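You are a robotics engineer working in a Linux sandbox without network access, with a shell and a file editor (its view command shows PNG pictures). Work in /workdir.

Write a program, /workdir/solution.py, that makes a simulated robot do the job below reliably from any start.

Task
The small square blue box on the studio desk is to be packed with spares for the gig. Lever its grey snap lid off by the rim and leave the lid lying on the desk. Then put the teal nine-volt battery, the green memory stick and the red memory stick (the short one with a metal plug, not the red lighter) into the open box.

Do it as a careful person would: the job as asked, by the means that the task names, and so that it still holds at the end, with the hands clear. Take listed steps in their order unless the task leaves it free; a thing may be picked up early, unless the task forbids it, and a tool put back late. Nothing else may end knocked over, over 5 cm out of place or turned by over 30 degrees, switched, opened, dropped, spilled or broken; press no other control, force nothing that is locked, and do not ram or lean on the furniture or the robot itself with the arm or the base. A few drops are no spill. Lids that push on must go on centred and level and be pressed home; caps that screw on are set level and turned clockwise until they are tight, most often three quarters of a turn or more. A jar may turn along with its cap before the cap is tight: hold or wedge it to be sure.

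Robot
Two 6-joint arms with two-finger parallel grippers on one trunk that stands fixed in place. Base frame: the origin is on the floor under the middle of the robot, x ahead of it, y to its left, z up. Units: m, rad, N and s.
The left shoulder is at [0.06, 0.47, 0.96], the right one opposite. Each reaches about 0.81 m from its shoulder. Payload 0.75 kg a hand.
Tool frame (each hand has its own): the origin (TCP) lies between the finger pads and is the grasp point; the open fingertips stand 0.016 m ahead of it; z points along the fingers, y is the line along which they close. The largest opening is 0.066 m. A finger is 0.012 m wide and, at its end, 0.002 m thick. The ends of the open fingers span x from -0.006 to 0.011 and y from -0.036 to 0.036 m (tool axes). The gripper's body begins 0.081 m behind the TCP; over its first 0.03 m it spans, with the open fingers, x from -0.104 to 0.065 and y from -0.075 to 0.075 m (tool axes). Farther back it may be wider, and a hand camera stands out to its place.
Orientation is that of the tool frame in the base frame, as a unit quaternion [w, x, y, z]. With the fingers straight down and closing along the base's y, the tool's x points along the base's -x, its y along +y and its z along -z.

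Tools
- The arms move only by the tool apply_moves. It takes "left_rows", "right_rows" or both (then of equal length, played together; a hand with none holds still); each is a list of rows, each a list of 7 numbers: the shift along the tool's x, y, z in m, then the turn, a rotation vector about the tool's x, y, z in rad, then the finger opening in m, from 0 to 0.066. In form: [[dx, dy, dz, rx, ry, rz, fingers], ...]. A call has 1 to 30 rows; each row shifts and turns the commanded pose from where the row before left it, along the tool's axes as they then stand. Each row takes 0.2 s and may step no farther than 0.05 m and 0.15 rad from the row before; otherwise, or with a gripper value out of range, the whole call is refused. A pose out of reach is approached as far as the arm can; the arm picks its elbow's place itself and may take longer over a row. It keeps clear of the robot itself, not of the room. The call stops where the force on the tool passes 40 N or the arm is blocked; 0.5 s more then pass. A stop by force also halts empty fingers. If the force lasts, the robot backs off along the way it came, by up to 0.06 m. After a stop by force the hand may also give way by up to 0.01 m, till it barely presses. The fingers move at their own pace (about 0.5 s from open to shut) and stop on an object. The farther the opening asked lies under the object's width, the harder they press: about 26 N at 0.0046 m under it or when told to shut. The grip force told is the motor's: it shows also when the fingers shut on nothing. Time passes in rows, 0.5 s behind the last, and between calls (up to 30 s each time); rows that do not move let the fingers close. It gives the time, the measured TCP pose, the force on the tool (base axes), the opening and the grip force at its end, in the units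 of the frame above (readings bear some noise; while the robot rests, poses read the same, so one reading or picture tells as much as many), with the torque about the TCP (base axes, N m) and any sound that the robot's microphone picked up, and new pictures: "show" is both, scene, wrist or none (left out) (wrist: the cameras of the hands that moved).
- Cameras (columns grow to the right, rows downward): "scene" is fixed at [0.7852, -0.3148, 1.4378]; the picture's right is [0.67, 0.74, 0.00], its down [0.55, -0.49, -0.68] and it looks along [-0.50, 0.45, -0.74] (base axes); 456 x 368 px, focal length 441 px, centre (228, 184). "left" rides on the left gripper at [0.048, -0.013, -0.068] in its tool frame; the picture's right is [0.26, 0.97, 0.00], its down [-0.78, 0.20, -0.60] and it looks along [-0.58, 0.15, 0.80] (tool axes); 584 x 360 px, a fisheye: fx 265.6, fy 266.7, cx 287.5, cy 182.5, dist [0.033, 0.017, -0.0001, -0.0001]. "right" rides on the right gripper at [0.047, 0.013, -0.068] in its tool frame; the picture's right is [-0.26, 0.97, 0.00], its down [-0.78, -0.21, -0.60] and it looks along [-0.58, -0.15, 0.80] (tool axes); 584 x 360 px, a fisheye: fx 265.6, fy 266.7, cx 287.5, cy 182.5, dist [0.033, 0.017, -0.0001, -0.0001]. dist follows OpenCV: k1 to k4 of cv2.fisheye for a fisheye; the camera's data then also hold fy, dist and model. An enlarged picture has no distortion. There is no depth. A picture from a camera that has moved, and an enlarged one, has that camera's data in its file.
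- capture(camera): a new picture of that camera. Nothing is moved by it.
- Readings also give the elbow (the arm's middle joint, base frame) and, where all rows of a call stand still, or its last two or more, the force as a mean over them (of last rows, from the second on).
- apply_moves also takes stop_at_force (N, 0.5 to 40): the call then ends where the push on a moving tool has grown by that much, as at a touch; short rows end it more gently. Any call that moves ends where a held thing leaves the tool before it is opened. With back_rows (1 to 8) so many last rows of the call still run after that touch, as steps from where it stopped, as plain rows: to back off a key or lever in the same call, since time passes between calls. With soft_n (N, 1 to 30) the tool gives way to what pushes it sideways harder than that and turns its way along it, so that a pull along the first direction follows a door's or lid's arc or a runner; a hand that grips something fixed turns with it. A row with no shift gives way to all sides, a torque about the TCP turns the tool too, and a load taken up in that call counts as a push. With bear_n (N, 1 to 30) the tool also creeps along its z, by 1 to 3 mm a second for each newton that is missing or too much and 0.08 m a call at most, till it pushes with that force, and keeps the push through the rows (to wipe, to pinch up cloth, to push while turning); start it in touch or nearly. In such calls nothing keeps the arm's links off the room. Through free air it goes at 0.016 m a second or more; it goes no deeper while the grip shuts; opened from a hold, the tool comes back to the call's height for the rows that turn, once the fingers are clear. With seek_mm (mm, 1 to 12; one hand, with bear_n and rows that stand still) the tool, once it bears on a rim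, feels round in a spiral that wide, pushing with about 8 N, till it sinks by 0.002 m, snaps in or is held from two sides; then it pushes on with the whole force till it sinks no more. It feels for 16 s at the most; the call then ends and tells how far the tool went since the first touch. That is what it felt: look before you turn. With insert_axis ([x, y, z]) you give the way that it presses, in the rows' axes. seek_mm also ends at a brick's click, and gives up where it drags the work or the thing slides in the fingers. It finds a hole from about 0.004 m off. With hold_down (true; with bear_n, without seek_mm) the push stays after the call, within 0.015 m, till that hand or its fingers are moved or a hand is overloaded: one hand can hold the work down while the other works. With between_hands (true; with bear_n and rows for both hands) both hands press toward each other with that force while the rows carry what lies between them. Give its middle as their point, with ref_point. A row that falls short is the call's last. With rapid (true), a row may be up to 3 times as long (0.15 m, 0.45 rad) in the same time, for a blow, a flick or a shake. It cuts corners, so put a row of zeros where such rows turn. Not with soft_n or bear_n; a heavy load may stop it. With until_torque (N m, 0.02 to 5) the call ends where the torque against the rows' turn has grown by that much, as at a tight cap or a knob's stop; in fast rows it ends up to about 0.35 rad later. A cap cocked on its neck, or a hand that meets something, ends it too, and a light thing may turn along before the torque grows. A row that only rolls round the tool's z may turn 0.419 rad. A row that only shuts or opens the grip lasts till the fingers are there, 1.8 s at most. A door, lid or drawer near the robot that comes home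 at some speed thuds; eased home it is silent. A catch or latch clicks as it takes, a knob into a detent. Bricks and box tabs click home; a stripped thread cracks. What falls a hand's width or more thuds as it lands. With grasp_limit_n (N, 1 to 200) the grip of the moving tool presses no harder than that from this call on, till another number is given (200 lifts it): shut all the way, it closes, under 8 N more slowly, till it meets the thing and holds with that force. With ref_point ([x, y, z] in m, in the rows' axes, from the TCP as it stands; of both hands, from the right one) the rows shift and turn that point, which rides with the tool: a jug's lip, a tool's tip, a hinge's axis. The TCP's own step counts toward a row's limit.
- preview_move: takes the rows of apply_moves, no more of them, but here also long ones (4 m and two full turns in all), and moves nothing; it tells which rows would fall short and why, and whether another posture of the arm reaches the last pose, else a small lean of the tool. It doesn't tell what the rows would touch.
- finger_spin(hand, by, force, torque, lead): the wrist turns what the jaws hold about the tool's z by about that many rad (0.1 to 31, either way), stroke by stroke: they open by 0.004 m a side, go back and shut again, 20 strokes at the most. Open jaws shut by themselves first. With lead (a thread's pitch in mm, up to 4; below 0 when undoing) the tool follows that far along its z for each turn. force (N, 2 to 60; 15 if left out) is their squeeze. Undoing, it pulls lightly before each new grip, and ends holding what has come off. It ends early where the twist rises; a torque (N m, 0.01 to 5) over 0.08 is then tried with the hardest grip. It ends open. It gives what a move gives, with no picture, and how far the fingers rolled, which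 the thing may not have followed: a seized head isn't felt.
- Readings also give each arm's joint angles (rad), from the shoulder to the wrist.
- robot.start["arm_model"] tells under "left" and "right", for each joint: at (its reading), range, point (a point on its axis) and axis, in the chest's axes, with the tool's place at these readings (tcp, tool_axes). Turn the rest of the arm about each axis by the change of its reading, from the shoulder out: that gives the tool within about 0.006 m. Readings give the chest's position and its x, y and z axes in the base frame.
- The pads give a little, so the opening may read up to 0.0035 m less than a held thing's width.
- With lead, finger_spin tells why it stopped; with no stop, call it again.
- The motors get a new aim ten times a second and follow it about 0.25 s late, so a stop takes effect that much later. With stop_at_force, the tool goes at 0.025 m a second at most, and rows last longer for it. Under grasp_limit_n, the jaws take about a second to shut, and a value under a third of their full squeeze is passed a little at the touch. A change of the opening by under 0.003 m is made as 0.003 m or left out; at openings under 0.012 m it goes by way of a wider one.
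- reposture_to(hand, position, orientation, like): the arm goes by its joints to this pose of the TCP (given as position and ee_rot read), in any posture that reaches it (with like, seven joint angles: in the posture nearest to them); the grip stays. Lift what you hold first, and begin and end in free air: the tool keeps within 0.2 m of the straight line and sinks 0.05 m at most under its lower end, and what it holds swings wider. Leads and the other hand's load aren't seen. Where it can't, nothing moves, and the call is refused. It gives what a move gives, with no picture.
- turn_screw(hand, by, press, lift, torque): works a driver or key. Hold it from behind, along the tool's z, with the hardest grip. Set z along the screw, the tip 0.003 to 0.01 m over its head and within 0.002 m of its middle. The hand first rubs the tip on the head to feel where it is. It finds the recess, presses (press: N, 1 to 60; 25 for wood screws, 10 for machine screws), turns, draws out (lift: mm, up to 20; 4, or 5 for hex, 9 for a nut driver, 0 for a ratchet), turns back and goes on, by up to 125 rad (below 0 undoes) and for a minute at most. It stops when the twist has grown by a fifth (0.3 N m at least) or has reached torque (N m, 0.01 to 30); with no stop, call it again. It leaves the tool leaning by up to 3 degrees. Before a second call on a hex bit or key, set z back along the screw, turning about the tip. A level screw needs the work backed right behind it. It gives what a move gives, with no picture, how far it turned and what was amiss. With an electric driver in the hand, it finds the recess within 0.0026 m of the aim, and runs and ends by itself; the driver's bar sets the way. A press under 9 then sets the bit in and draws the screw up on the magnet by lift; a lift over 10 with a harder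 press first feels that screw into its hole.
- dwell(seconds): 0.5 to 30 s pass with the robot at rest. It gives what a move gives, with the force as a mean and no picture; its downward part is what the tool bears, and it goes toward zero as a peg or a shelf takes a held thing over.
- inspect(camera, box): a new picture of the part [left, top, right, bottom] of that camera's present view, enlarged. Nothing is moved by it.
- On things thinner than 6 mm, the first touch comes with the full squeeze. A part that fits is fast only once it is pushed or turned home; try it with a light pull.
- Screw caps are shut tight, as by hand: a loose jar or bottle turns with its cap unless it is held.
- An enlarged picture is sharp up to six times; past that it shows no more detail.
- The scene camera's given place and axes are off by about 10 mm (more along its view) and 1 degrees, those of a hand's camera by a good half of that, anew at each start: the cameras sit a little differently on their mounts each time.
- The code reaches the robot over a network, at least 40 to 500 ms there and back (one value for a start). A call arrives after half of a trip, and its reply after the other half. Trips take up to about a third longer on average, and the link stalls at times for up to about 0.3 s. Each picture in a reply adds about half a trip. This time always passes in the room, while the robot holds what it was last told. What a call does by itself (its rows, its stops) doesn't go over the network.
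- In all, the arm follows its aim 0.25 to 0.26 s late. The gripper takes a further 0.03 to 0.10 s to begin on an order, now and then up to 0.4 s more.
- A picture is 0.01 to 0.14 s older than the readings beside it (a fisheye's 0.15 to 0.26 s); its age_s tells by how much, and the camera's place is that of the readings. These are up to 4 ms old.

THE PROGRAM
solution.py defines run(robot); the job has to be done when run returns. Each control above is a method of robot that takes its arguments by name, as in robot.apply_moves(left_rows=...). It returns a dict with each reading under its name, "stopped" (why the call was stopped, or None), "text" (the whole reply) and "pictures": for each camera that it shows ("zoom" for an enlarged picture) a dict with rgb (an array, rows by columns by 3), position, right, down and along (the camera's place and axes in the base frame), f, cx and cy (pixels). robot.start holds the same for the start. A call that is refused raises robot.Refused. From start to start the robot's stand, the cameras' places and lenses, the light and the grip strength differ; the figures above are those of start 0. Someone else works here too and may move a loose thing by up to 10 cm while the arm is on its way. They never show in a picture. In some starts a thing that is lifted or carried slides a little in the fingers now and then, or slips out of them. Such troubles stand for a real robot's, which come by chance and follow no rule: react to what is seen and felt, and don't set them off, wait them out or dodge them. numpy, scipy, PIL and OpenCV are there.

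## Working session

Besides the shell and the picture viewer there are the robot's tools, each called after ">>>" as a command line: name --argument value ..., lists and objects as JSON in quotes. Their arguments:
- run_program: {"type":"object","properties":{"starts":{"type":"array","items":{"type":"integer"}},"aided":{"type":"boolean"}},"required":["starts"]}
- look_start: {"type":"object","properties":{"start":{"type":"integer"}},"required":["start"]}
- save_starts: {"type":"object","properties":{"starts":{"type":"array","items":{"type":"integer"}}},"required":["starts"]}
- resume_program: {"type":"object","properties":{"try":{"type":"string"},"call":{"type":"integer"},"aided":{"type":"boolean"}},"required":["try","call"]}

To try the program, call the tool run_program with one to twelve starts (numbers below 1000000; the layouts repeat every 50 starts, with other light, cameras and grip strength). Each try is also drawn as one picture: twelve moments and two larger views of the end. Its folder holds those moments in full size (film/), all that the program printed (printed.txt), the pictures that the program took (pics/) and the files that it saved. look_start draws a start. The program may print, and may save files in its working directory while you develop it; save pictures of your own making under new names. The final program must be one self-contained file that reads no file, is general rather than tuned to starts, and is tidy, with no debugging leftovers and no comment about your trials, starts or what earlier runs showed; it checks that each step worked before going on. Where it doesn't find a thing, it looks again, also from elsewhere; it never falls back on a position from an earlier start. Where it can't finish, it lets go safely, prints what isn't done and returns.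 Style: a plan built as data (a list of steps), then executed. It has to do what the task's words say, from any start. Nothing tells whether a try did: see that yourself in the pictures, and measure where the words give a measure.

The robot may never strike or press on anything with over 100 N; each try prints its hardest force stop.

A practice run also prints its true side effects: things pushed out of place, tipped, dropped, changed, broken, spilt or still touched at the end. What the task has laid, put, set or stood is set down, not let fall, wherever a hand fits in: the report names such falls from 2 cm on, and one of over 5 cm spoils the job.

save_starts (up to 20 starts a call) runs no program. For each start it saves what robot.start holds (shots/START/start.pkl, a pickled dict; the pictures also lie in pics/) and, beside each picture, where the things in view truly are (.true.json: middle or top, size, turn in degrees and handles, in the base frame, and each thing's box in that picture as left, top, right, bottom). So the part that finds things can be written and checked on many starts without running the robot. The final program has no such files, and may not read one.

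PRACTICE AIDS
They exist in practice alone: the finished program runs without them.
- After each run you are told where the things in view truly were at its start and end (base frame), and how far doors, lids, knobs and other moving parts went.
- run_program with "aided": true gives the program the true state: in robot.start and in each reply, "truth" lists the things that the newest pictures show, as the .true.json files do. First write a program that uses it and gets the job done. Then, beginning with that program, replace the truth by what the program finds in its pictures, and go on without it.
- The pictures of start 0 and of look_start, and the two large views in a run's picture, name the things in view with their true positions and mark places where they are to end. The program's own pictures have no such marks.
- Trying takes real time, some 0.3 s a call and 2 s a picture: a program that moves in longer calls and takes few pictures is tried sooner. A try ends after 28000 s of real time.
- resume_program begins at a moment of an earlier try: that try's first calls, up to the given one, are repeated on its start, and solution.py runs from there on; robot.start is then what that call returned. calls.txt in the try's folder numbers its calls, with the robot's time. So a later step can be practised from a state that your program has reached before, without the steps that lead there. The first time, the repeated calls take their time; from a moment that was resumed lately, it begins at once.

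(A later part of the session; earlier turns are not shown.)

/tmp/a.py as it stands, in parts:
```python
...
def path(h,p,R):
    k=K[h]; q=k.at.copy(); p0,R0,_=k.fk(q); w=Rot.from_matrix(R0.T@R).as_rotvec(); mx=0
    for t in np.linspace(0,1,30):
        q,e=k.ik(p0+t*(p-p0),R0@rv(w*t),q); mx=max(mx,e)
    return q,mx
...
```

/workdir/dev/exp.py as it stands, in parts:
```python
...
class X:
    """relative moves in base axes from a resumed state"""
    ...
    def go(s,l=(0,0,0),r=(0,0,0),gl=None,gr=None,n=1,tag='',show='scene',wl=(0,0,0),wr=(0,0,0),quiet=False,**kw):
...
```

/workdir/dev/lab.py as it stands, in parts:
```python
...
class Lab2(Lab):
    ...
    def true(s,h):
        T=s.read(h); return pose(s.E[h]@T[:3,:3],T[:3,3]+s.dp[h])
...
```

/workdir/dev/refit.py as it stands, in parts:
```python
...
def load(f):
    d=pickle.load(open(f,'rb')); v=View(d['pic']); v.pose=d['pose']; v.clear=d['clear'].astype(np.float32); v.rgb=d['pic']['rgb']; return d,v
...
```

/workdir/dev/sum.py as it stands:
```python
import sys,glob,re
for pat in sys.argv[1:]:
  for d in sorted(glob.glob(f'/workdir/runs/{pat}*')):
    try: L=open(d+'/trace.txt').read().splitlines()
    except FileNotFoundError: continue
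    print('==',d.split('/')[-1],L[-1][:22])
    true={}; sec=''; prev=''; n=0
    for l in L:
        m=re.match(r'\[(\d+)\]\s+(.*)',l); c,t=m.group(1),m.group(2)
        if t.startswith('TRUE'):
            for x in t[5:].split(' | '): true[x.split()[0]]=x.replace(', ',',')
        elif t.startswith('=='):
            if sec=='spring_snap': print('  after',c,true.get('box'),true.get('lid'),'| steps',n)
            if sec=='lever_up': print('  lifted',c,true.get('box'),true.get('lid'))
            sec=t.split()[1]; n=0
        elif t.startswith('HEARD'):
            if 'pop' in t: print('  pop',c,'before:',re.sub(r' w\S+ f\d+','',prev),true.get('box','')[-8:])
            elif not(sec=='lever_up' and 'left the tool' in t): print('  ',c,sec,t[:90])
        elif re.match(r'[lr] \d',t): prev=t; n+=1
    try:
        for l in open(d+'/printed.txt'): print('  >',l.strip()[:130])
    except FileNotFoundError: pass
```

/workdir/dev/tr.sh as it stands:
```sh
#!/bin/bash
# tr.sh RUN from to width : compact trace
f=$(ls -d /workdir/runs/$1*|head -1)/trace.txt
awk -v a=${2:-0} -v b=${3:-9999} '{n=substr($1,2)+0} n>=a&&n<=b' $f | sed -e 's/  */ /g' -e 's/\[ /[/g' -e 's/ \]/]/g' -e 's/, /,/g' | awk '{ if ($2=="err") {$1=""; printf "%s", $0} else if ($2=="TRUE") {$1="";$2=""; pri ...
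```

```bash
cd /workdir && python3 dev/sum.py 053 | cut -c1-170; for s in 25 26; do a=$(grep -m1 'HEARD pop' runs/053_start$s/trace.txt | sed 's/\[\([0-9]*\)\].*/\1/'); dev/tr.sh 053_start$s $((a-1)) $((a+11)) 170 | grep -v -e wide -e near; done; grep -n '== pick' runs/053_start26/trace.txt
```

```text
== 053_start25 [150] cpu 29.289893803
  pop 20 before: l 506,177,826 lag -4,8,-17 r 488,88,818 lag 2,-9,-14  y-90 t3
  after 20 box [490,127,771] y-89 t0 lid [486,141,805] y-101 t9 | steps 8
  lifted 28 box [487,139,771] y-100 t0 lid [489,150,830] y-121 t40
  > Done.
== 053_start26 [146] cpu 30.912063335
  pop 22 before: l 392,117,815 lag 0,8,-4 r 387,41,817 lag 1,-9,-25  y-90 t3
  after 22 box [390,79,773] y-90 t4 lid [390,82,807] y-90 t4 | steps 10
   29 slide_lid HEARD None stopped in row 2 (right hand): the held thing left the tool; the commanded pose
  lifted 36 box [394,90,771] y-103 t0 lid [400,111,841] y-110 t39
   100 pick HEARD None stopped in row 2 (right hand): the force on the tool passed its limit at 40 N (
  > put the red memory stick into the box: the red memory stick has moved
  > put the red memory stick into the box: the fingers do not get at the red memory stick
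  > put the red memory stick into the box: stopped in row 2 (right hand): the force on the tool passed its limit at 40 N (the readings
  > Done.

  T  box [489,131,773] y-90 t3 | lid [489,133,805] y-90 t3
[19] l 506,177,826 lag -4,8,-17 w45.5 f1 r 488,88,818 lag 2,-9,-14 w18.4 f1
[20] HEARD pop None
  T  box [490,127,771] y-89 t0 | lid [486,141,805] y-101 t9
[20] l 504,173,827 lag -6,5,-17 w45.1 f0 r 484,96,824 lag -1,-3,-5 w17.9 f0
[20] == slide_lid 
  T  box [491,127,771] y-89 t0 | lid [488,141,805] y-104 t7
[21] l 509,174,825 lag -4,-0,4 w63.9 f0 r 488,94,813 lag -3,-1,1 w17.9 f0 err 0,0,1 -1,-1,-0
  T  box [492,133,771] y-89 t0 | lid [488,148,804] y-103 t4
[22] r 491,102,813 lag 2,-3,3 w18.2 f0 err 1,-2,-0
  T  box [493,128,771] y-90 t0 | lid [490,148,806] y-105 t9
[23] l 511,175,825 lag -2,1,4 w45.1 f0
[23] == lever_up 
  T  box [492,129,771] y-91 t0 | lid [489,149,806] y-103 t10
[24] r 490,104,836 lag -3,-5,-27 w17.9 f0 err -1,2,3
  T  box [492,128,771] y-91 t0 | lid [490,149,806] y-103 t10
[25] r 465,72,903 lag -2,-0,-23 w17.9 f0 err -2,-1,-4
  T  box [492,125,771] y-90 t0 | lid [490,143,807] y-103 t15
[26] l 511,175,825 lag -2,1,4 w34.0 f0
  T  box [489,130,771] y-97 t0 | lid [490,143,810] y-115 t32
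[27] l 514,173,830 lag 0,-2,8 w20.0 f27
  T  box [487,139,771] y-100 t0 | lid [489,150,830] y-121 t40
[28] l 511,174,854 lag -3,1,-14 w16.1 f27 err -2,2,-5
[28] == lay_lid 
  T  box [490,166,771] y-89 t0 | lid [481,256,832] y-122 t40
[29] l 503,280,854 lag -2,0,-10 w16.1 f27 err -0,1,1
  T  lid [477,255,789] y-123 t40
[30] l 500,279,810 lag -3,1,7 w16.1 f27 err -3,-0,3
  T  lid [473,258,782] y-121 t43
[31] l 500,279,808 lag -3,1,5 w30.1 f0

  T  box [388,79,773] y-90 t3 | lid [388,81,805] y-90 t3
[21] l 392,117,815 lag 0,8,-4 w45.6 f2 r 387,41,817 lag 1,-9,-25 w18.6 f2
[22] HEARD pop None
  T  box [390,79,773] y-90 t4 | lid [390,82,807] y-90 t4
[22] l 393,117,815 lag 2,9,-3 w45.6 f2 r 389,42,820 lag 3,-10,-20 w18.6 f2
[22] == slide_lid 
  T  box [394,84,771] y-90 t0 | lid [394,84,805] y-90 t0
[23] l 393,118,811 lag 2,-2,7 w63.7 f0 r 392,43,815 lag 3,3,9 w18.1 f0 err 2,1,-1 2,1,2
  T  box [399,90,771] y-88 t0 | lid [399,91,805] y-89 t0
[24] r 398,50,815 lag 8,-6,4 w18.6 f2 err 9,-4,2
  T  box [402,93,773] y-87 t4 | lid [402,96,806] y-89 t2
[25] r 401,56,816 lag 13,-9,6 w19.0 f3 err 12,-6,4
  T  box [403,94,773] y-87 t4 | lid [403,98,806] y-89 t2
[26] r 402,58,816 lag 15,-10,9 w19.2 f4 err 14,-7,4
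  T  box [404,95,773] y-86 t4 | lid [404,100,807] y-89 t2
[27] r 403,59,816 lag 16,-10,9 w19.5 f5 err 15,-7,4
  T  box [405,96,773] y-86 t4 | lid [405,100,807] y-89 t2
[28] r 404,60,816 lag 17,-11,9 w19.5 f4 err 15,-8,4
[29] HEARD None stopped in row 2 (right hand): the held thing left the tool; the commanded pose is now the measured one
  T  box [402,89,771] y-88 t0 | lid [399,110,803] y-93 t0
  T  lid [399,112,803] y-93 t0
[30] r 388,71,813 lag 2,1,7 w18.1 f0 err -0,3,0
  T  box [403,85,771] y-89 t0 | lid [399,111,805] y-93 t8
[31] l 394,123,808 lag 1,1,0 w44.8 f0
[31] == lever_up 
  T  box [402,84,771] y-89 t0 | lid [399,112,805] y-93 t9
[32] r 389,71,834 lag -1,-2,-18 w18.1 f0 err -0,1,1
[33] r 392,32,908 lag 0,0,-13 w18.1 f0 err 1,-1,2
130:[47] == pick right battery Grip(angle=0, pitch=66)
192:[68] == pick right green memory stick Grip(angle=0, pitch=64)
239:[83] == pick right red memory stick Grip(angle=0, pitch=64)
254:[88] == pick right red memory stick Grip(angle=0, pitch=64)
269:[94] == pick right red memory stick Grip(angle=0, pitch=64)
315:[112] == pick left red memory stick Grip(angle=270, pitch=56)
353:[126] == pick left red memory stick Grip(angle=0, pitch=88)
```

```bash
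cd /workdir && cat dev/exp.py; ls dev; sed -n 18,26p runs/053_start26/calls.txt | cut -c1-200; python3 -c "
import json,glob
t=json.load(open(glob.glob('shots/2/pics/*scene*.true.json')[0]))
for x in (t if isinstance(t,list) else t.get('things',t)):
    if 'ear' in x['name']: print(x)"
```

```text
import numpy as np
from scipy.spatial.transform import Rotation as R
np.set_printoptions(precision=1,suppress=True,linewidth=200)
class X:
    """relative moves in base axes from a resumed state"""
    def __init__(s,robot,gl=0.045,gr=0.018):
        s.r=robot; s.last=robot.start; s.g=dict(left=gl,right=gr); s.n=0; s.tot=dict(left=np.zeros(3),right=np.zeros(3)); s.tp=''
        s.rot={h:s.R(h) for h in s.g}
    def R(s,h):
        w,x,y,z=s.last[h+'_ee_rot']; return R.from_quat([x,y,z,w]).as_matrix()
    def p(s,h): return np.array(s.last[h+'_position'])*1e3
    def go(s,l=(0,0,0),r=(0,0,0),gl=None,gr=None,n=1,tag='',show='scene',wl=(0,0,0),wr=(0,0,0),quiet=False,**kw):
        if gl is not None: s.g['left']=gl/1e3
        if gr is not None: s.g['right']=gr/1e3
        rows={}
        for h,d,w in(('left',l,wl),('right',r,wr)):
            d=np.array(d,float); s.tot[h]+=d; rows[h+'_rows']=[]
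            for k in range(n):
                t=s.rot[h].T@np.radians(w)/n
                rows[h+'_rows'].append([*(s.rot[h].T@d/1e3/n),*t,s.g[h]]); s.rot[h]=s.rot[h]@R.from_rotvec(t).as_matrix()
        a=s.last=s.r.apply_moves(**rows,show=show,**kw); s.n+=1
        t=' '.join(f"{t['name'][-3:]} {','.join(str(round(k*1e3)) for k in t['centre'])} y{t['yaw']:.0f} t{t['tilt']}" for t in a.get('truth') or [] if t['name'][:4]=='ear ')
        f=lambda v:','.join(f'{k:.0f}' for k in v)
        if not quiet or a.get('heard'): print(s.n,tag,' '.join(f"{h[0]} {','.join(f'{k:.1f}' for k in s.p(h))} c{f(s.tot[h])} F{f(a[h+'_ft_force'])} w{a[h+'_gripper_width']*1e3:.1f} f{a[h+'_finger_force']:.0f} |" for h in s.g),t if t!=s.tp else '',a.get('heard') or '',(a['stopped'] or '')[15:55])
        s.tp=t
        return bool(a.get('heard'))
class Pop(Exception): pass
def m(x,tag,gl=None,gr=None,**k):
    if x.go(tag=tag,gl=gl or x.last['left_gripper_width']*1e3,gr=gr or x.last['right_gripper_width']*1e3,**k): raise Pop
__pycache__
b_refit.py
b_robot_052.py
bench.py
cam.py
crops.py
draw.py
exp.py
fingerfit.py
hook.py
kin.py
lab.py
lag.py
lag2.py
montage.py
one.py
refit.py
solution_026.py
stats.py
sum.py
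t_bias.py
t_box.py
t_cal.py
t_close.py
t_kp.py
t_lever.py
t_plan.py
t_scene.py
tile.py
tr.sh
vis.py
18 38.0 s apply_moves
19 39.2 s apply_moves
20 40.4 s apply_moves
21 41.6 s apply_moves
22 42.8 s apply_moves
23 44.5 s apply_moves
24 46.7 s apply_moves
25 48.3 s apply_moves
26 49.6 s apply_moves
{'name': 'ear plug box', 'centre': [0.39, 0.08, 0.771], 'size': [0.07, 0.07, 0.042], 'yaw': -90.0, 'tilt': 0, 'foot_top_z': [0.75, 0.792], 'box': [247, 243, 298, 286]}
{'name': 'ear plug box lid', 'centre': [0.39, 0.08, 0.803], 'size': [0.072, 0.072, 0.022], 'yaw': -90.0, 'tilt': 0, 'foot_top_z': [0.792, 0.814], 'box': [247, 225, 301, 275]}
```

```bash
cd /workdir && dev/tr.sh 053_start26 82 102 170 | grep -v wide;  grep RED_STICK runs/053_start26/trace.txt | head -8 | cut -c1-130
```

```text
[82] r 407,93,870 lag -1,-4,-27 w24.8 f0 err 1,4,5
[83] r 394,69,849 lag -0,-2,-19 w61.7 f0 err 3,0,4
 v083_046 OPEN_BOX near e0.80 c0.82 s0.92 at 397,86,743 yaw-13 lean1 d -5,-0,-1
 v083_047 GREEN_STICK inbox e0.94 c0.92 s1.00 at 403,93,754 yaw32 lean7 d 4,8,-10
[83] == pick right red memory stick Grip(angle=0,pitch=64)
[84] r 394,67,864 lag -3,-5,-25 w61.7 f0 err 0,-2,-0
[85] r 328,-99,884 lag -0,1,-12 w39.8 f0 err -3,-1,-3
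 v085_048 RED_STICK near e0.80 c0.74 s1.00 at 412,-89,760 yaw-2 lean11 d 27,5,-8
[86] r 377,-93,833 lag -3,-3,2 w39.8 f0 err -3,-5,-1
 v086_049 RED_STICK near e0.87 c0.88 s1.00 at 406,-89,767 yaw-1 lean6 d -5,0,7
[87] r 390,-86,813 lag -0,2,3 w39.8 f0 err 2,3,1
 v087_050 RED_STICK near e0.78 c0.93 s1.00 at 394,-87,778 yaw0 lean5 d -12,2,11
[87] == recover
[88] r 391,-86,872 lag -3,-5,-19 w39.8 f0 err 1,-0,-2
[88] == pick right red memory stick Grip(angle=0,pitch=64)
[89] r 339,-88,896 lag 1,-1,-12 w39.8 f0 err -1,-1,-1
 v089_051 RED_STICK near e0.79 c0.73 s1.00 at 405,-91,764 yaw-2 lean12 d 11,-5,-14
[90] r 370,-95,837 lag -3,-3,3 w39.8 f0 err -3,-5,-1
 v090_052 RED_STICK near e0.86 c0.84 s1.00 at 408,-89,767 yaw-1 lean6 d 4,2,3
[91] r 392,-84,812 lag 0,4,3 w39.8 f0 err 2,5,0
 v091_053 RED_STICK near e0.74 c0.94 s1.00 at 403,-90,770 yaw0 lean7 d -4,-1,3
[92] r 397,-84,802 lag -0,10,19 w41.0 f4 err -1,7,13
[93] == recover
[94] r 400,-85,871 lag -2,-6,-19 w39.8 f0 err 3,-1,-3
[94] == pick right red memory stick Grip(angle=0,pitch=64)
[95] r 350,-94,886 lag 3,-2,-12 w29.8 f0 err 0,-3,-2
 v095_054 RED_STICK near e0.86 c0.75 s1.00 at 396,-88,773 yaw-1 lean6 d -7,2,3
[96] r 363,-90,846 lag -2,-1,2 w29.8 f0 err -2,-2,-1
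 v096_055 RED_STICK near e0.88 c0.79 s1.00 at 397,-87,775 yaw-0 lean6 d 1,1,2
[97] r 382,-85,820 lag 1,0,3 w29.8 f0 err 2,2,0
 v097_056 RED_STICK near e0.85 c0.93 s1.00 at 393,-87,778 yaw0 lean5 d -3,-0,3
[98] r 388,-84,802 lag -2,2,9 w30.2 f1 err 0,3,6
 v099_057 RED_STICK near e0.79 c0.91 s1.00 at 393,-87,779 yaw0 lean5 d -0,-0,1
[100] HEARD None stopped in row 2 (right hand): the force on the tool passed its limit at 40 N (the readings are from after the stop); the commanded pose is now the measu
  T  stick [376,-79,787] y-90 t0
[100] STOP stopped in row 2 (right hand): the force on the tool passed its limit at 40 N (the readings are from after the stop); the commanded pose is now the measured on
[100] r 389,-84,802 lag 0,0,0 w19.7 f0
[100] == recover
  T  stick [376,-79,787] y-89 t0
[101] r 389,-84,802 lag 0,-0,0 w16.8 f33
[102] r 389,-86,802 lag -0,-1,0 w26.7 f0
[6]       v006_005_RED_STICK wide e0.88 c0.74 s1.00 at 385,-94,768 yaw4 lean6 d 3,-1,-1
[85]       v085_048_RED_STICK near e0.80 c0.74 s1.00 at 412,-89,760 yaw-2 lean11 d 27,5,-8
[86]       v086_049_RED_STICK near e0.87 c0.88 s1.00 at 406,-89,767 yaw-1 lean6 d -5,0,7
[87]       v087_050_RED_STICK near e0.78 c0.93 s1.00 at 394,-87,778 yaw0 lean5 d -12,2,11
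[89]       v089_051_RED_STICK near e0.79 c0.73 s1.00 at 405,-91,764 yaw-2 lean12 d 11,-5,-14
[90]       v090_052_RED_STICK near e0.86 c0.84 s1.00 at 408,-89,767 yaw-1 lean6 d 4,2,3
[91]       v091_053_RED_STICK near e0.74 c0.94 s1.00 at 403,-90,770 yaw0 lean7 d -4,-1,3
[95]       v095_054_RED_STICK near e0.86 c0.75 s1.00 at 396,-88,773 yaw-1 lean6 d -7,2,3
```

```bash
cd /workdir && cat > solution.py <<'E'
import sys; sys.path.insert(0,'/workdir/dev')
from exp import *
def run(robot):
    x=X(robot,gl=0.064,gr=0.018)
    x.go(tag='rest')
    x.go(r=(0,-8,-9),gr=40,tag='right back, open')
    x.go(r=(0,-4,0),tag='back')
    x.go(r=(0,0,18),tag='up')
    x.go(r=(0,0,12),tag='up')
    for k in range(8): x.go(r=(0,4,0),tag='push')
E
```

```text
(no output)
```

>>> resume_program --try "053_start26" --call 23 --aided true

```text
start 26: the program ran to its end; ended at 59 s after 13 calls; force stops 0; side effects: pick tub is still touched; pick tub lid is still touched; picture: runs/054_start26/film.png
truly, at the start (base frame, m): ear plug box middle [0.39, 0.08, 0.771], turned -90.0 degrees; nine volt battery middle [0.43, -0.14, 0.792], turned -90.0 degrees; memory stick middle [0.376, -0.08, 0.787], turned -90.0 degrees; memory stick middle [0.466, -0.07, 0.787], turned -90.0 degrees; laptop lid middle [0.426, -0.191, 0.78], turned to -0.0 degrees (shut 0.0, open 103.0); laptop middle [0.433, -0.191, 0.761], turned -86.0 degrees; ear plug box lid middle [0.39, 0.08, 0.803], turned -90.0 degrees; white adapter lead middle [0.465, 0.027, 0.759]; usb plug middle [0.466, 0.02, 0.754], turned 80.0 degrees; jack plug middle [0.522, 0.006, 0.754], turned 13.0 degrees; usb plug middle [0.574, -0.019, 0.754], turned 38.0 degrees; video adapter middle [0.52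, 0.115, 0.755], turned 76.0 degrees; usb hub lead middle [0.628, -0.226, 0.754]; loose usb cable middle [0.56, 0.131, 0.755]; usb hub middle [0.666, -0.07, 0.76], turned -78.0 degrees; lighter middle [0.649, 0.032, 0.757], turned -164.0 degrees
truly, at the end (base frame, m): ear plug box middle [0.395, 0.086, 0.777], turned -89.0 degrees; nine volt battery middle [0.43, -0.14, 0.792], turned -90.0 degrees; memory stick middle [0.376, -0.08, 0.787], turned -90.0 degrees; memory stick middle [0.466, -0.07, 0.787], turned -90.0 degrees; ear plug box lid middle [0.395, 0.092, 0.81], turned -90.0 degrees; white adapter lead middle [0.465, 0.027, 0.759]; usb plug middle [0.466, 0.02, 0.754], turned 80.0 degrees; video adapter middle [0.52, 0.115, 0.755], turned 76.0 degrees; jack plug middle [0.522, 0.006, 0.754], turned 13.0 degrees; loose usb cable middle [0.56, 0.131, 0.755]; usb plug middle [0.574, -0.019, 0.754], turned 38.0 degrees; usb plug middle [0.577, 0.265, 0.754], turned -62.0 degrees; laptop lid middle [0.426, -0.191, 0.78], turned to -0.0 degrees (shut 0.0, open 103.0); laptop middle [0.433, -0.191, 0.761], turned -86.0 degrees; loose audio cable middle [0.652, 0.108, 0.763]; lighter middle [0.649, 0.032, 0.757], turned -164.0 degrees
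truly, parts that move: laptop lid turns from 0 (shut) to 103 (open) degrees: -0 at the start, -0 to -0 on the way, -0 at the end; kick fader slides from 0 (shut) to 80 (open) mm: -0 at the start, -0 to -0 on the way, -0 at the end; first f key turns from 0 (shut) to 4 (open) degrees: -0 at the start, -0 to -0 on the way, -0 at the end; snare fader slides from 0 (shut) to 80 (open) mm: -0 at the start, -0 to -0 on the way, -0 at the end; first f sharp key turns from 0 (shut) to 6 (open) degrees: -0 at the start, -0 to -0 on the way, -0 at the end; first g key turns from 0 (shut) to 4 (open) degrees: -0 at the start, -0 to -0 on the way, -0 at the end; red keyboard octave down button slides from 0 (shut) to 2 (open) mm: -0 at the start, -0 to -0 on the way, -0 at the end; first g sharp key turns from 0 (shut) to 6 (open) degrees: -0 at the start, -0 to -0 on the way, -0 at the end
1 rest l 393.0,117.7,810.8 c0,0,0 F2,-2,5 w63.7 f0 | r 392.4,43.0,814.7 c0,0,0 F-1,-0,6 w18.2 f0 | box 394,84,771 y-90 t0 lid 394,84,804 y-90 t0  
2 right back, open l 392.8,117.8,810.6 c0,0,0 F1,-1,4 w63.7 f0 | r 392.7,35.5,806.9 c0,-8,-9 F4,4,6 w40.5 f0 | box 394,84,771 y-90 t0 lid 394,84,805 y-90 t1  
3 back l 392.5,118.1,810.4 c0,0,0 F1,-0,5 w63.7 f0 | r 393.0,33.6,805.3 c0,-12,-9 F8,11,3 w41.0 f2 | box 394,84,771 y-90 t0 lid 394,83,804 y-90 t3  
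4 up l 392.4,118.2,810.2 c0,0,0 F2,-1,4 w63.7 f0 | r 392.5,29.1,806.7 c0,-12,9 F13,14,-7 w40.6 f2 | box 394,82,773 y-90 t3 lid 394,80,807 y-90 t6  
5 up l 392.3,118.3,810.0 c0,0,0 F1,-1,5 w63.7 f0 | r 391.1,27.0,809.7 c0,-12,21 F14,14,-10 w40.2 f0 | box 394,79,771 y-91 t0 lid 394,79,804 y-93 t0  
6 push l 392.2,118.4,809.9 c0,0,0 F-0,-1,4 w63.7 f0 | r 388.9,28.2,809.7 c0,-8,21 F-2,-1,-6 w40.2 f0 |   
7 push l 392.1,118.5,809.8 c0,0,0 F0,-0,4 w63.7 f0 | r 389.1,30.9,812.4 c0,-4,21 F-5,-6,-4 w40.2 f0 |   
8 push l 392.0,118.6,809.6 c0,0,0 F-1,-0,4 w63.7 f0 | r 389.2,35.2,816.6 c0,0,21 F-6,-8,-3 w40.2 f0 |   
9 push l 391.9,118.6,809.5 c0,0,0 F-1,0,4 w63.7 f0 | r 389.4,40.6,821.8 c0,4,21 F-9,-10,1 w40.2 f0 |   
10 push l 391.8,118.6,809.1 c0,0,0 F-0,0,5 w63.7 f0 | r 389.3,45.1,825.4 c0,8,21 F-11,-13,3 w40.3 f0 |   
11 push l 391.8,118.7,809.0 c0,0,0 F-1,0,3 w63.7 f0 | r 390.9,49.8,830.6 c0,12,21 F-13,-16,5 w40.3 f0 | box 394,83,771 y-90 t0 lid 394,84,804 y-91 t0  
12 push l 391.8,118.8,808.9 c0,0,0 F-1,0,4 w63.8 f0 | r 391.2,53.2,830.2 c0,16,21 F-14,-16,4 w40.3 f0 | box 394,86,772 y-90 t1 lid 394,87,805 y-90 t1  
13 push l 391.9,119.0,808.7 c0,0,0 F-1,-0,4 w63.8 f1 | r 391.6,57.4,830.6 c0,20,21 F-13,-16,6 w40.3 f0 | box 395,86,777 y-89 t10 lid 395,92,810 y-90 t10
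```

```bash
cd /workdir && cat > solution.py <<'E'
import sys; sys.path.insert(0,'/workdir/dev')
from exp import *
def run(robot):
    x=X(robot,gl=0.064,gr=0.018)
    x.go(l=(0,6,20),r=(0,0,-8),gl=45,tag='left back, up')
    x.go(l=(0,0,10),tag='left up')
    for k in range(3): x.go(l=(0,-3,0),r=(0,2,0),tag='squeeze')
    for k in range(7): x.go(l=(0,0,2),r=(0,0,5),tag='lift')
E
```

```text
(no output)
```

>>> resume_program --try "053_start26" --call 23 --aided true

```text
start 26: the program ran to its end; ended at 59 s after 12 calls; force stops 0; side effects: pick tub lid is still touched; picture: runs/055_start26/film.png
truly, at the start (base frame, m): ear plug box middle [0.39, 0.08, 0.771], turned -90.0 degrees; nine volt battery middle [0.43, -0.14, 0.792], turned -90.0 degrees; memory stick middle [0.376, -0.08, 0.787], turned -90.0 degrees; memory stick middle [0.466, -0.07, 0.787], turned -90.0 degrees; laptop lid middle [0.426, -0.191, 0.78], turned to -0.0 degrees (shut 0.0, open 103.0); laptop middle [0.433, -0.191, 0.761], turned -86.0 degrees; ear plug box lid middle [0.39, 0.08, 0.803], turned -90.0 degrees; white adapter lead middle [0.465, 0.027, 0.759]; usb plug middle [0.466, 0.02, 0.754], turned 80.0 degrees; jack plug middle [0.522, 0.006, 0.754], turned 13.0 degrees; usb plug middle [0.574, -0.019, 0.754], turned 38.0 degrees; video adapter middle [0.52, 0.115, 0.755], turned 76.0 degrees; usb hub lead middle [0.628, -0.226, 0.754]; loose usb cable middle [0.56, 0.131, 0.755]; usb hub middle [0.666, -0.07, 0.76], turned -78.0 degrees; lighter middle [0.649, 0.032, 0.757], turned -164.0 degrees
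truly, at the end (base frame, m): ear plug box middle [0.393, 0.083, 0.771], turned -89.0 degrees; nine volt battery middle [0.43, -0.14, 0.792], turned -90.0 degrees; memory stick middle [0.376, -0.08, 0.787], turned -90.0 degrees; memory stick middle [0.466, -0.07, 0.787], turned -90.0 degrees; ear plug box lid middle [0.393, 0.082, 0.805], turned -89.0 degrees; white adapter lead middle [0.465, 0.027, 0.759]; jack plug middle [0.522, 0.006, 0.754], turned 13.0 degrees; video adapter middle [0.52, 0.115, 0.755], turned 76.0 degrees; loose usb cable middle [0.56, 0.131, 0.755]; usb plug middle [0.574, -0.019, 0.754], turned 38.0 degrees; laptop lid middle [0.426, -0.191, 0.78], turned to -0.0 degrees (shut 0.0, open 103.0); laptop middle [0.433, -0.191, 0.761], turned -86.0 degrees; usb plug middle [0.577, 0.265, 0.754], turned -62.0 degrees; lighter middle [0.649, 0.032, 0.757], turned -164.0 degrees; loose usb cable middle [0.653, 0.081, 0.758]; loose audio cable middle [0.652, 0.108, 0.763]
truly, parts that move: laptop lid turns from 0 (shut) to 103 (open) degrees: -0 at the start, -0 to -0 on the way, -0 at the end
1 left back, up l 389.9,126.4,816.4 c0,6,20 F9,-7,-11 w44.7 f0 | r 393.9,43.2,813.6 c0,0,-8 F-3,-4,10 w18.5 f1 | box 395,83,771 y-90 t0 lid 395,84,804 y-90 t2  
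2 left up l 390.6,126.2,826.6 c0,6,30 F9,-6,-9 w44.7 f0 | r 394.0,43.2,813.5 c0,0,-8 F-3,-4,10 w18.6 f2 | box 395,84,771 y-90 t0 lid 395,84,804 y-90 t2  
3 squeeze l 389.9,126.0,826.6 c0,3,30 F4,-2,-8 w44.7 f0 | r 394.0,43.3,813.5 c0,2,-8 F-10,-12,11 w18.6 f2 |   
4 squeeze l 387.7,124.0,826.7 c0,0,30 F-0,2,-7 w44.7 f0 | r 394.8,45.0,813.3 c0,4,-8 F-11,-14,12 w18.6 f1 | box 396,85,771 y-90 t0 lid 396,85,804 y-90 t2  
5 squeeze l 389.6,123.9,826.6 c0,-3,30 F-3,8,-4 w45.1 f1 | r 395.8,45.5,813.2 c0,6,-8 F-13,-19,14 w18.5 f2 | box 396,86,771 y-90 t0 lid 396,86,804 y-89 t2  
6 lift l 390.1,123.7,827.0 c0,-3,32 F-2,7,-5 w45.1 f2 | r 396.2,45.4,812.9 c0,6,-3 F-4,-10,9 w18.8 f2 | box 396,86,771 y-89 t0 lid 397,86,804 y-88 t2  
7 lift l 390.1,123.5,827.4 c0,-3,34 F0,4,-8 w44.9 f1 | r 396.2,45.1,812.8 c0,6,2 F-2,-4,6 w19.0 f3 |   
8 lift l 389.5,122.8,829.5 c0,-3,36 F1,4,-9 w44.9 f1 | r 396.0,44.5,813.1 c0,6,7 F4,2,1 w18.8 f3 | box 396,85,771 y-89 t0 lid 396,85,804 y-88 t3  
9 lift l 389.2,121.8,831.4 c0,-3,38 F1,3,-10 w44.9 f1 | r 395.5,43.5,813.2 c0,6,12 F8,7,-3 w18.6 f2 | box 396,85,771 y-89 t0 lid 396,84,804 y-88 t3  
10 lift l 388.9,121.0,833.1 c0,-3,40 F0,2,-9 w44.9 f1 | r 394.7,42.7,813.7 c0,6,17 F10,8,-6 w18.5 f1 | box 395,84,771 y-89 t0 lid 395,83,805 y-88 t2  
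11 lift l 389.3,120.9,835.9 c0,-3,42 F4,0,-9 w44.8 f1 | r 393.8,42.4,814.7 c0,6,22 F7,7,-6 w18.3 f1 | box 395,83,771 y-89 t0 lid 394,83,805 y-89 t1  
12 lift l 389.0,120.5,838.2 c0,-3,44 F2,-1,-10 w44.7 f0 | r 392.0,41.9,814.9 c0,6,27 F6,6,-8 w18.2 f1 | box 393,83,771 y-89 t0 lid 393,82,805 y-89 t2
```

```bash
cd /workdir && cat > solution.py <<'E'
import sys; sys.path.insert(0,'/workdir/dev')
from exp import *
def run(robot):
    x=X(robot,gl=0.064,gr=0.018)
    x.go(l=(0,6,20),r=(0,0,18),gl=45,tag='left back, up')
    x.go(l=(0,0,8),r=(0,0,7),tag='left up')
    for k in range(3): x.go(l=(0,-3,0),r=(-1,2.5,0),tag='squeeze')
    for k in range(7): x.go(l=(0,-.5,2),r=(0,.5,2.5),tag='lift')
E
```

```text
(no output)
```

>>> resume_program --try "053_start26" --call 23 --aided true

```text
start 26: the program ran to its end; ended at 59 s after 12 calls; force stops 0; side effects: pick tub lid is still touched; picture: runs/056_start26/film.png
truly, at the start (base frame, m): ear plug box middle [0.39, 0.08, 0.771], turned -90.0 degrees; nine volt battery middle [0.43, -0.14, 0.792], turned -90.0 degrees; memory stick middle [0.376, -0.08, 0.787], turned -90.0 degrees; memory stick middle [0.466, -0.07, 0.787], turned -90.0 degrees; laptop lid middle [0.426, -0.191, 0.78], turned to -0.0 degrees (shut 0.0, open 103.0); laptop middle [0.433, -0.191, 0.761], turned -86.0 degrees; ear plug box lid middle [0.39, 0.08, 0.803], turned -90.0 degrees; white adapter lead middle [0.465, 0.027, 0.759]; usb plug middle [0.466, 0.02, 0.754], turned 80.0 degrees; jack plug middle [0.522, 0.006, 0.754], turned 13.0 degrees; usb plug middle [0.574, -0.019, 0.754], turned 38.0 degrees; video adapter middle [0.52, 0.115, 0.755], turned 76.0 degrees; usb hub lead middle [0.628,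 -0.226, 0.754]; loose usb cable middle [0.56, 0.131, 0.755]; usb hub middle [0.666, -0.07, 0.76], turned -78.0 degrees; lighter middle [0.649, 0.032, 0.757], turned -164.0 degrees
truly, at the end (base frame, m): ear plug box middle [0.394, 0.082, 0.771], turned -90.0 degrees; nine volt battery middle [0.43, -0.14, 0.792], turned -90.0 degrees; memory stick middle [0.376, -0.08, 0.787], turned -90.0 degrees; memory stick middle [0.466, -0.07, 0.787], turned -90.0 degrees; ear plug box lid middle [0.394, 0.082, 0.808], turned -90.0 degrees; white adapter lead middle [0.465, 0.027, 0.759]; usb plug middle [0.466, 0.02, 0.754], turned 80.0 degrees; video adapter middle [0.52, 0.115, 0.755], turned 76.0 degrees; jack plug middle [0.522, 0.006, 0.754], turned 13.0 degrees; loose usb cable middle [0.56, 0.131, 0.755]; usb plug middle [0.574, -0.019, 0.754], turned 38.0 degrees; laptop lid middle [0.426, -0.191, 0.78], turned to -0.0 degrees (shut 0.0, open 103.0); laptop middle [0.433, -0.191, 0.761], turned -86.0 degrees; usb plug middle [0.577, 0.265, 0.754], turned -62.0 degrees; lighter middle [0.649, 0.032, 0.757], turned -164.0 degrees; loose audio cable middle [0.652, 0.108, 0.763]
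truly, parts that move: laptop lid turns from 0 (shut) to 103 (open) degrees: -0 at the start, -0 to -0 on the way, -0 at the end
1 left back, up l 389.8,126.3,816.4 c0,6,20 F9,-7,-11 w44.7 f0 | r 391.8,39.9,814.3 c0,0,18 F9,10,-5 w18.5 f1 | box 394,81,771 y-90 t0 lid 394,81,805 y-91 t1  
2 left up l 390.4,126.2,824.3 c0,6,28 F9,-6,-9 w44.7 f0 | r 390.6,38.4,815.0 c0,0,25 F12,14,-9 w18.1 f1 | box 393,80,771 y-90 t0 lid 393,79,804 y-92 t0  
3 squeeze l 389.4,125.9,824.6 c0,3,28 F4,-2,-8 w44.7 f0 | r 390.0,38.5,815.0 c-1,2,25 F4,4,-7 w18.1 f1 | box 393,80,771 y-90 t0 lid 393,79,804 y-93 t0  
4 squeeze l 387.2,123.5,824.8 c0,0,28 F-2,2,-7 w44.7 f0 | r 387.0,40.6,815.2 c-2,5,25 F-2,-3,-5 w18.1 f0 | box 393,81,771 y-90 t0 lid 393,81,804 y-93 t0  
5 squeeze l 387.8,121.5,825.6 c0,-3,28 F-2,4,-5 w44.8 f1 | r 385.8,42.2,816.6 c-3,8,25 F-5,-8,-3 w18.1 f1 | box 393,83,771 y-90 t0 lid 393,83,804 y-90 t0  
6 lift l 388.5,121.0,825.7 c0,-4,30 F-1,5,-6 w44.9 f0 | r 386.1,42.0,816.6 c-3,8,28 F-5,-7,-4 w18.2 f0 |   
7 lift l 388.5,120.7,826.0 c0,-4,32 F0,2,-9 w44.9 f1 | r 386.3,41.7,816.6 c-3,8,30 F-2,-5,-6 w18.2 f1 | box 393,83,771 y-90 t0 lid 393,82,805 y-90 t0  
8 lift l 388.0,120.6,827.0 c0,-4,34 F-0,4,-8 w44.9 f1 | r 386.5,41.9,816.7 c-3,9,32 F0,-2,-8 w18.2 f1 |   
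9 lift l 388.3,120.2,828.4 c0,-5,36 F0,4,-10 w44.9 f1 | r 386.7,41.6,816.8 c-3,10,35 F-4,-5,-8 w18.2 f0 | box 393,82,771 y-90 t0 lid 393,82,805 y-90 t1  
10 lift l 388.8,119.9,830.6 c0,-6,38 F4,2,-10 w44.9 f0 | r 386.8,41.4,817.1 c-3,10,38 F-0,-3,-9 w18.3 f1 | box 393,82,771 y-90 t0 lid 394,82,805 y-90 t1  
11 lift l 388.7,119.9,831.6 c0,-6,40 F-0,5,-8 w44.9 f1 | r 387.2,41.6,817.9 c-3,10,40 F-3,-6,-10 w18.3 f1 | box 393,82,771 y-90 t0 lid 394,82,806 y-90 t1  
12 lift l 388.7,120.1,833.5 c0,-6,42 F1,5,-10 w45.1 f1 | r 387.4,41.8,819.5 c-3,11,42 F-3,-7,-9 w18.5 f2 | box 394,82,771 y-90 t0 lid 394,82,808 y-90 t1
```

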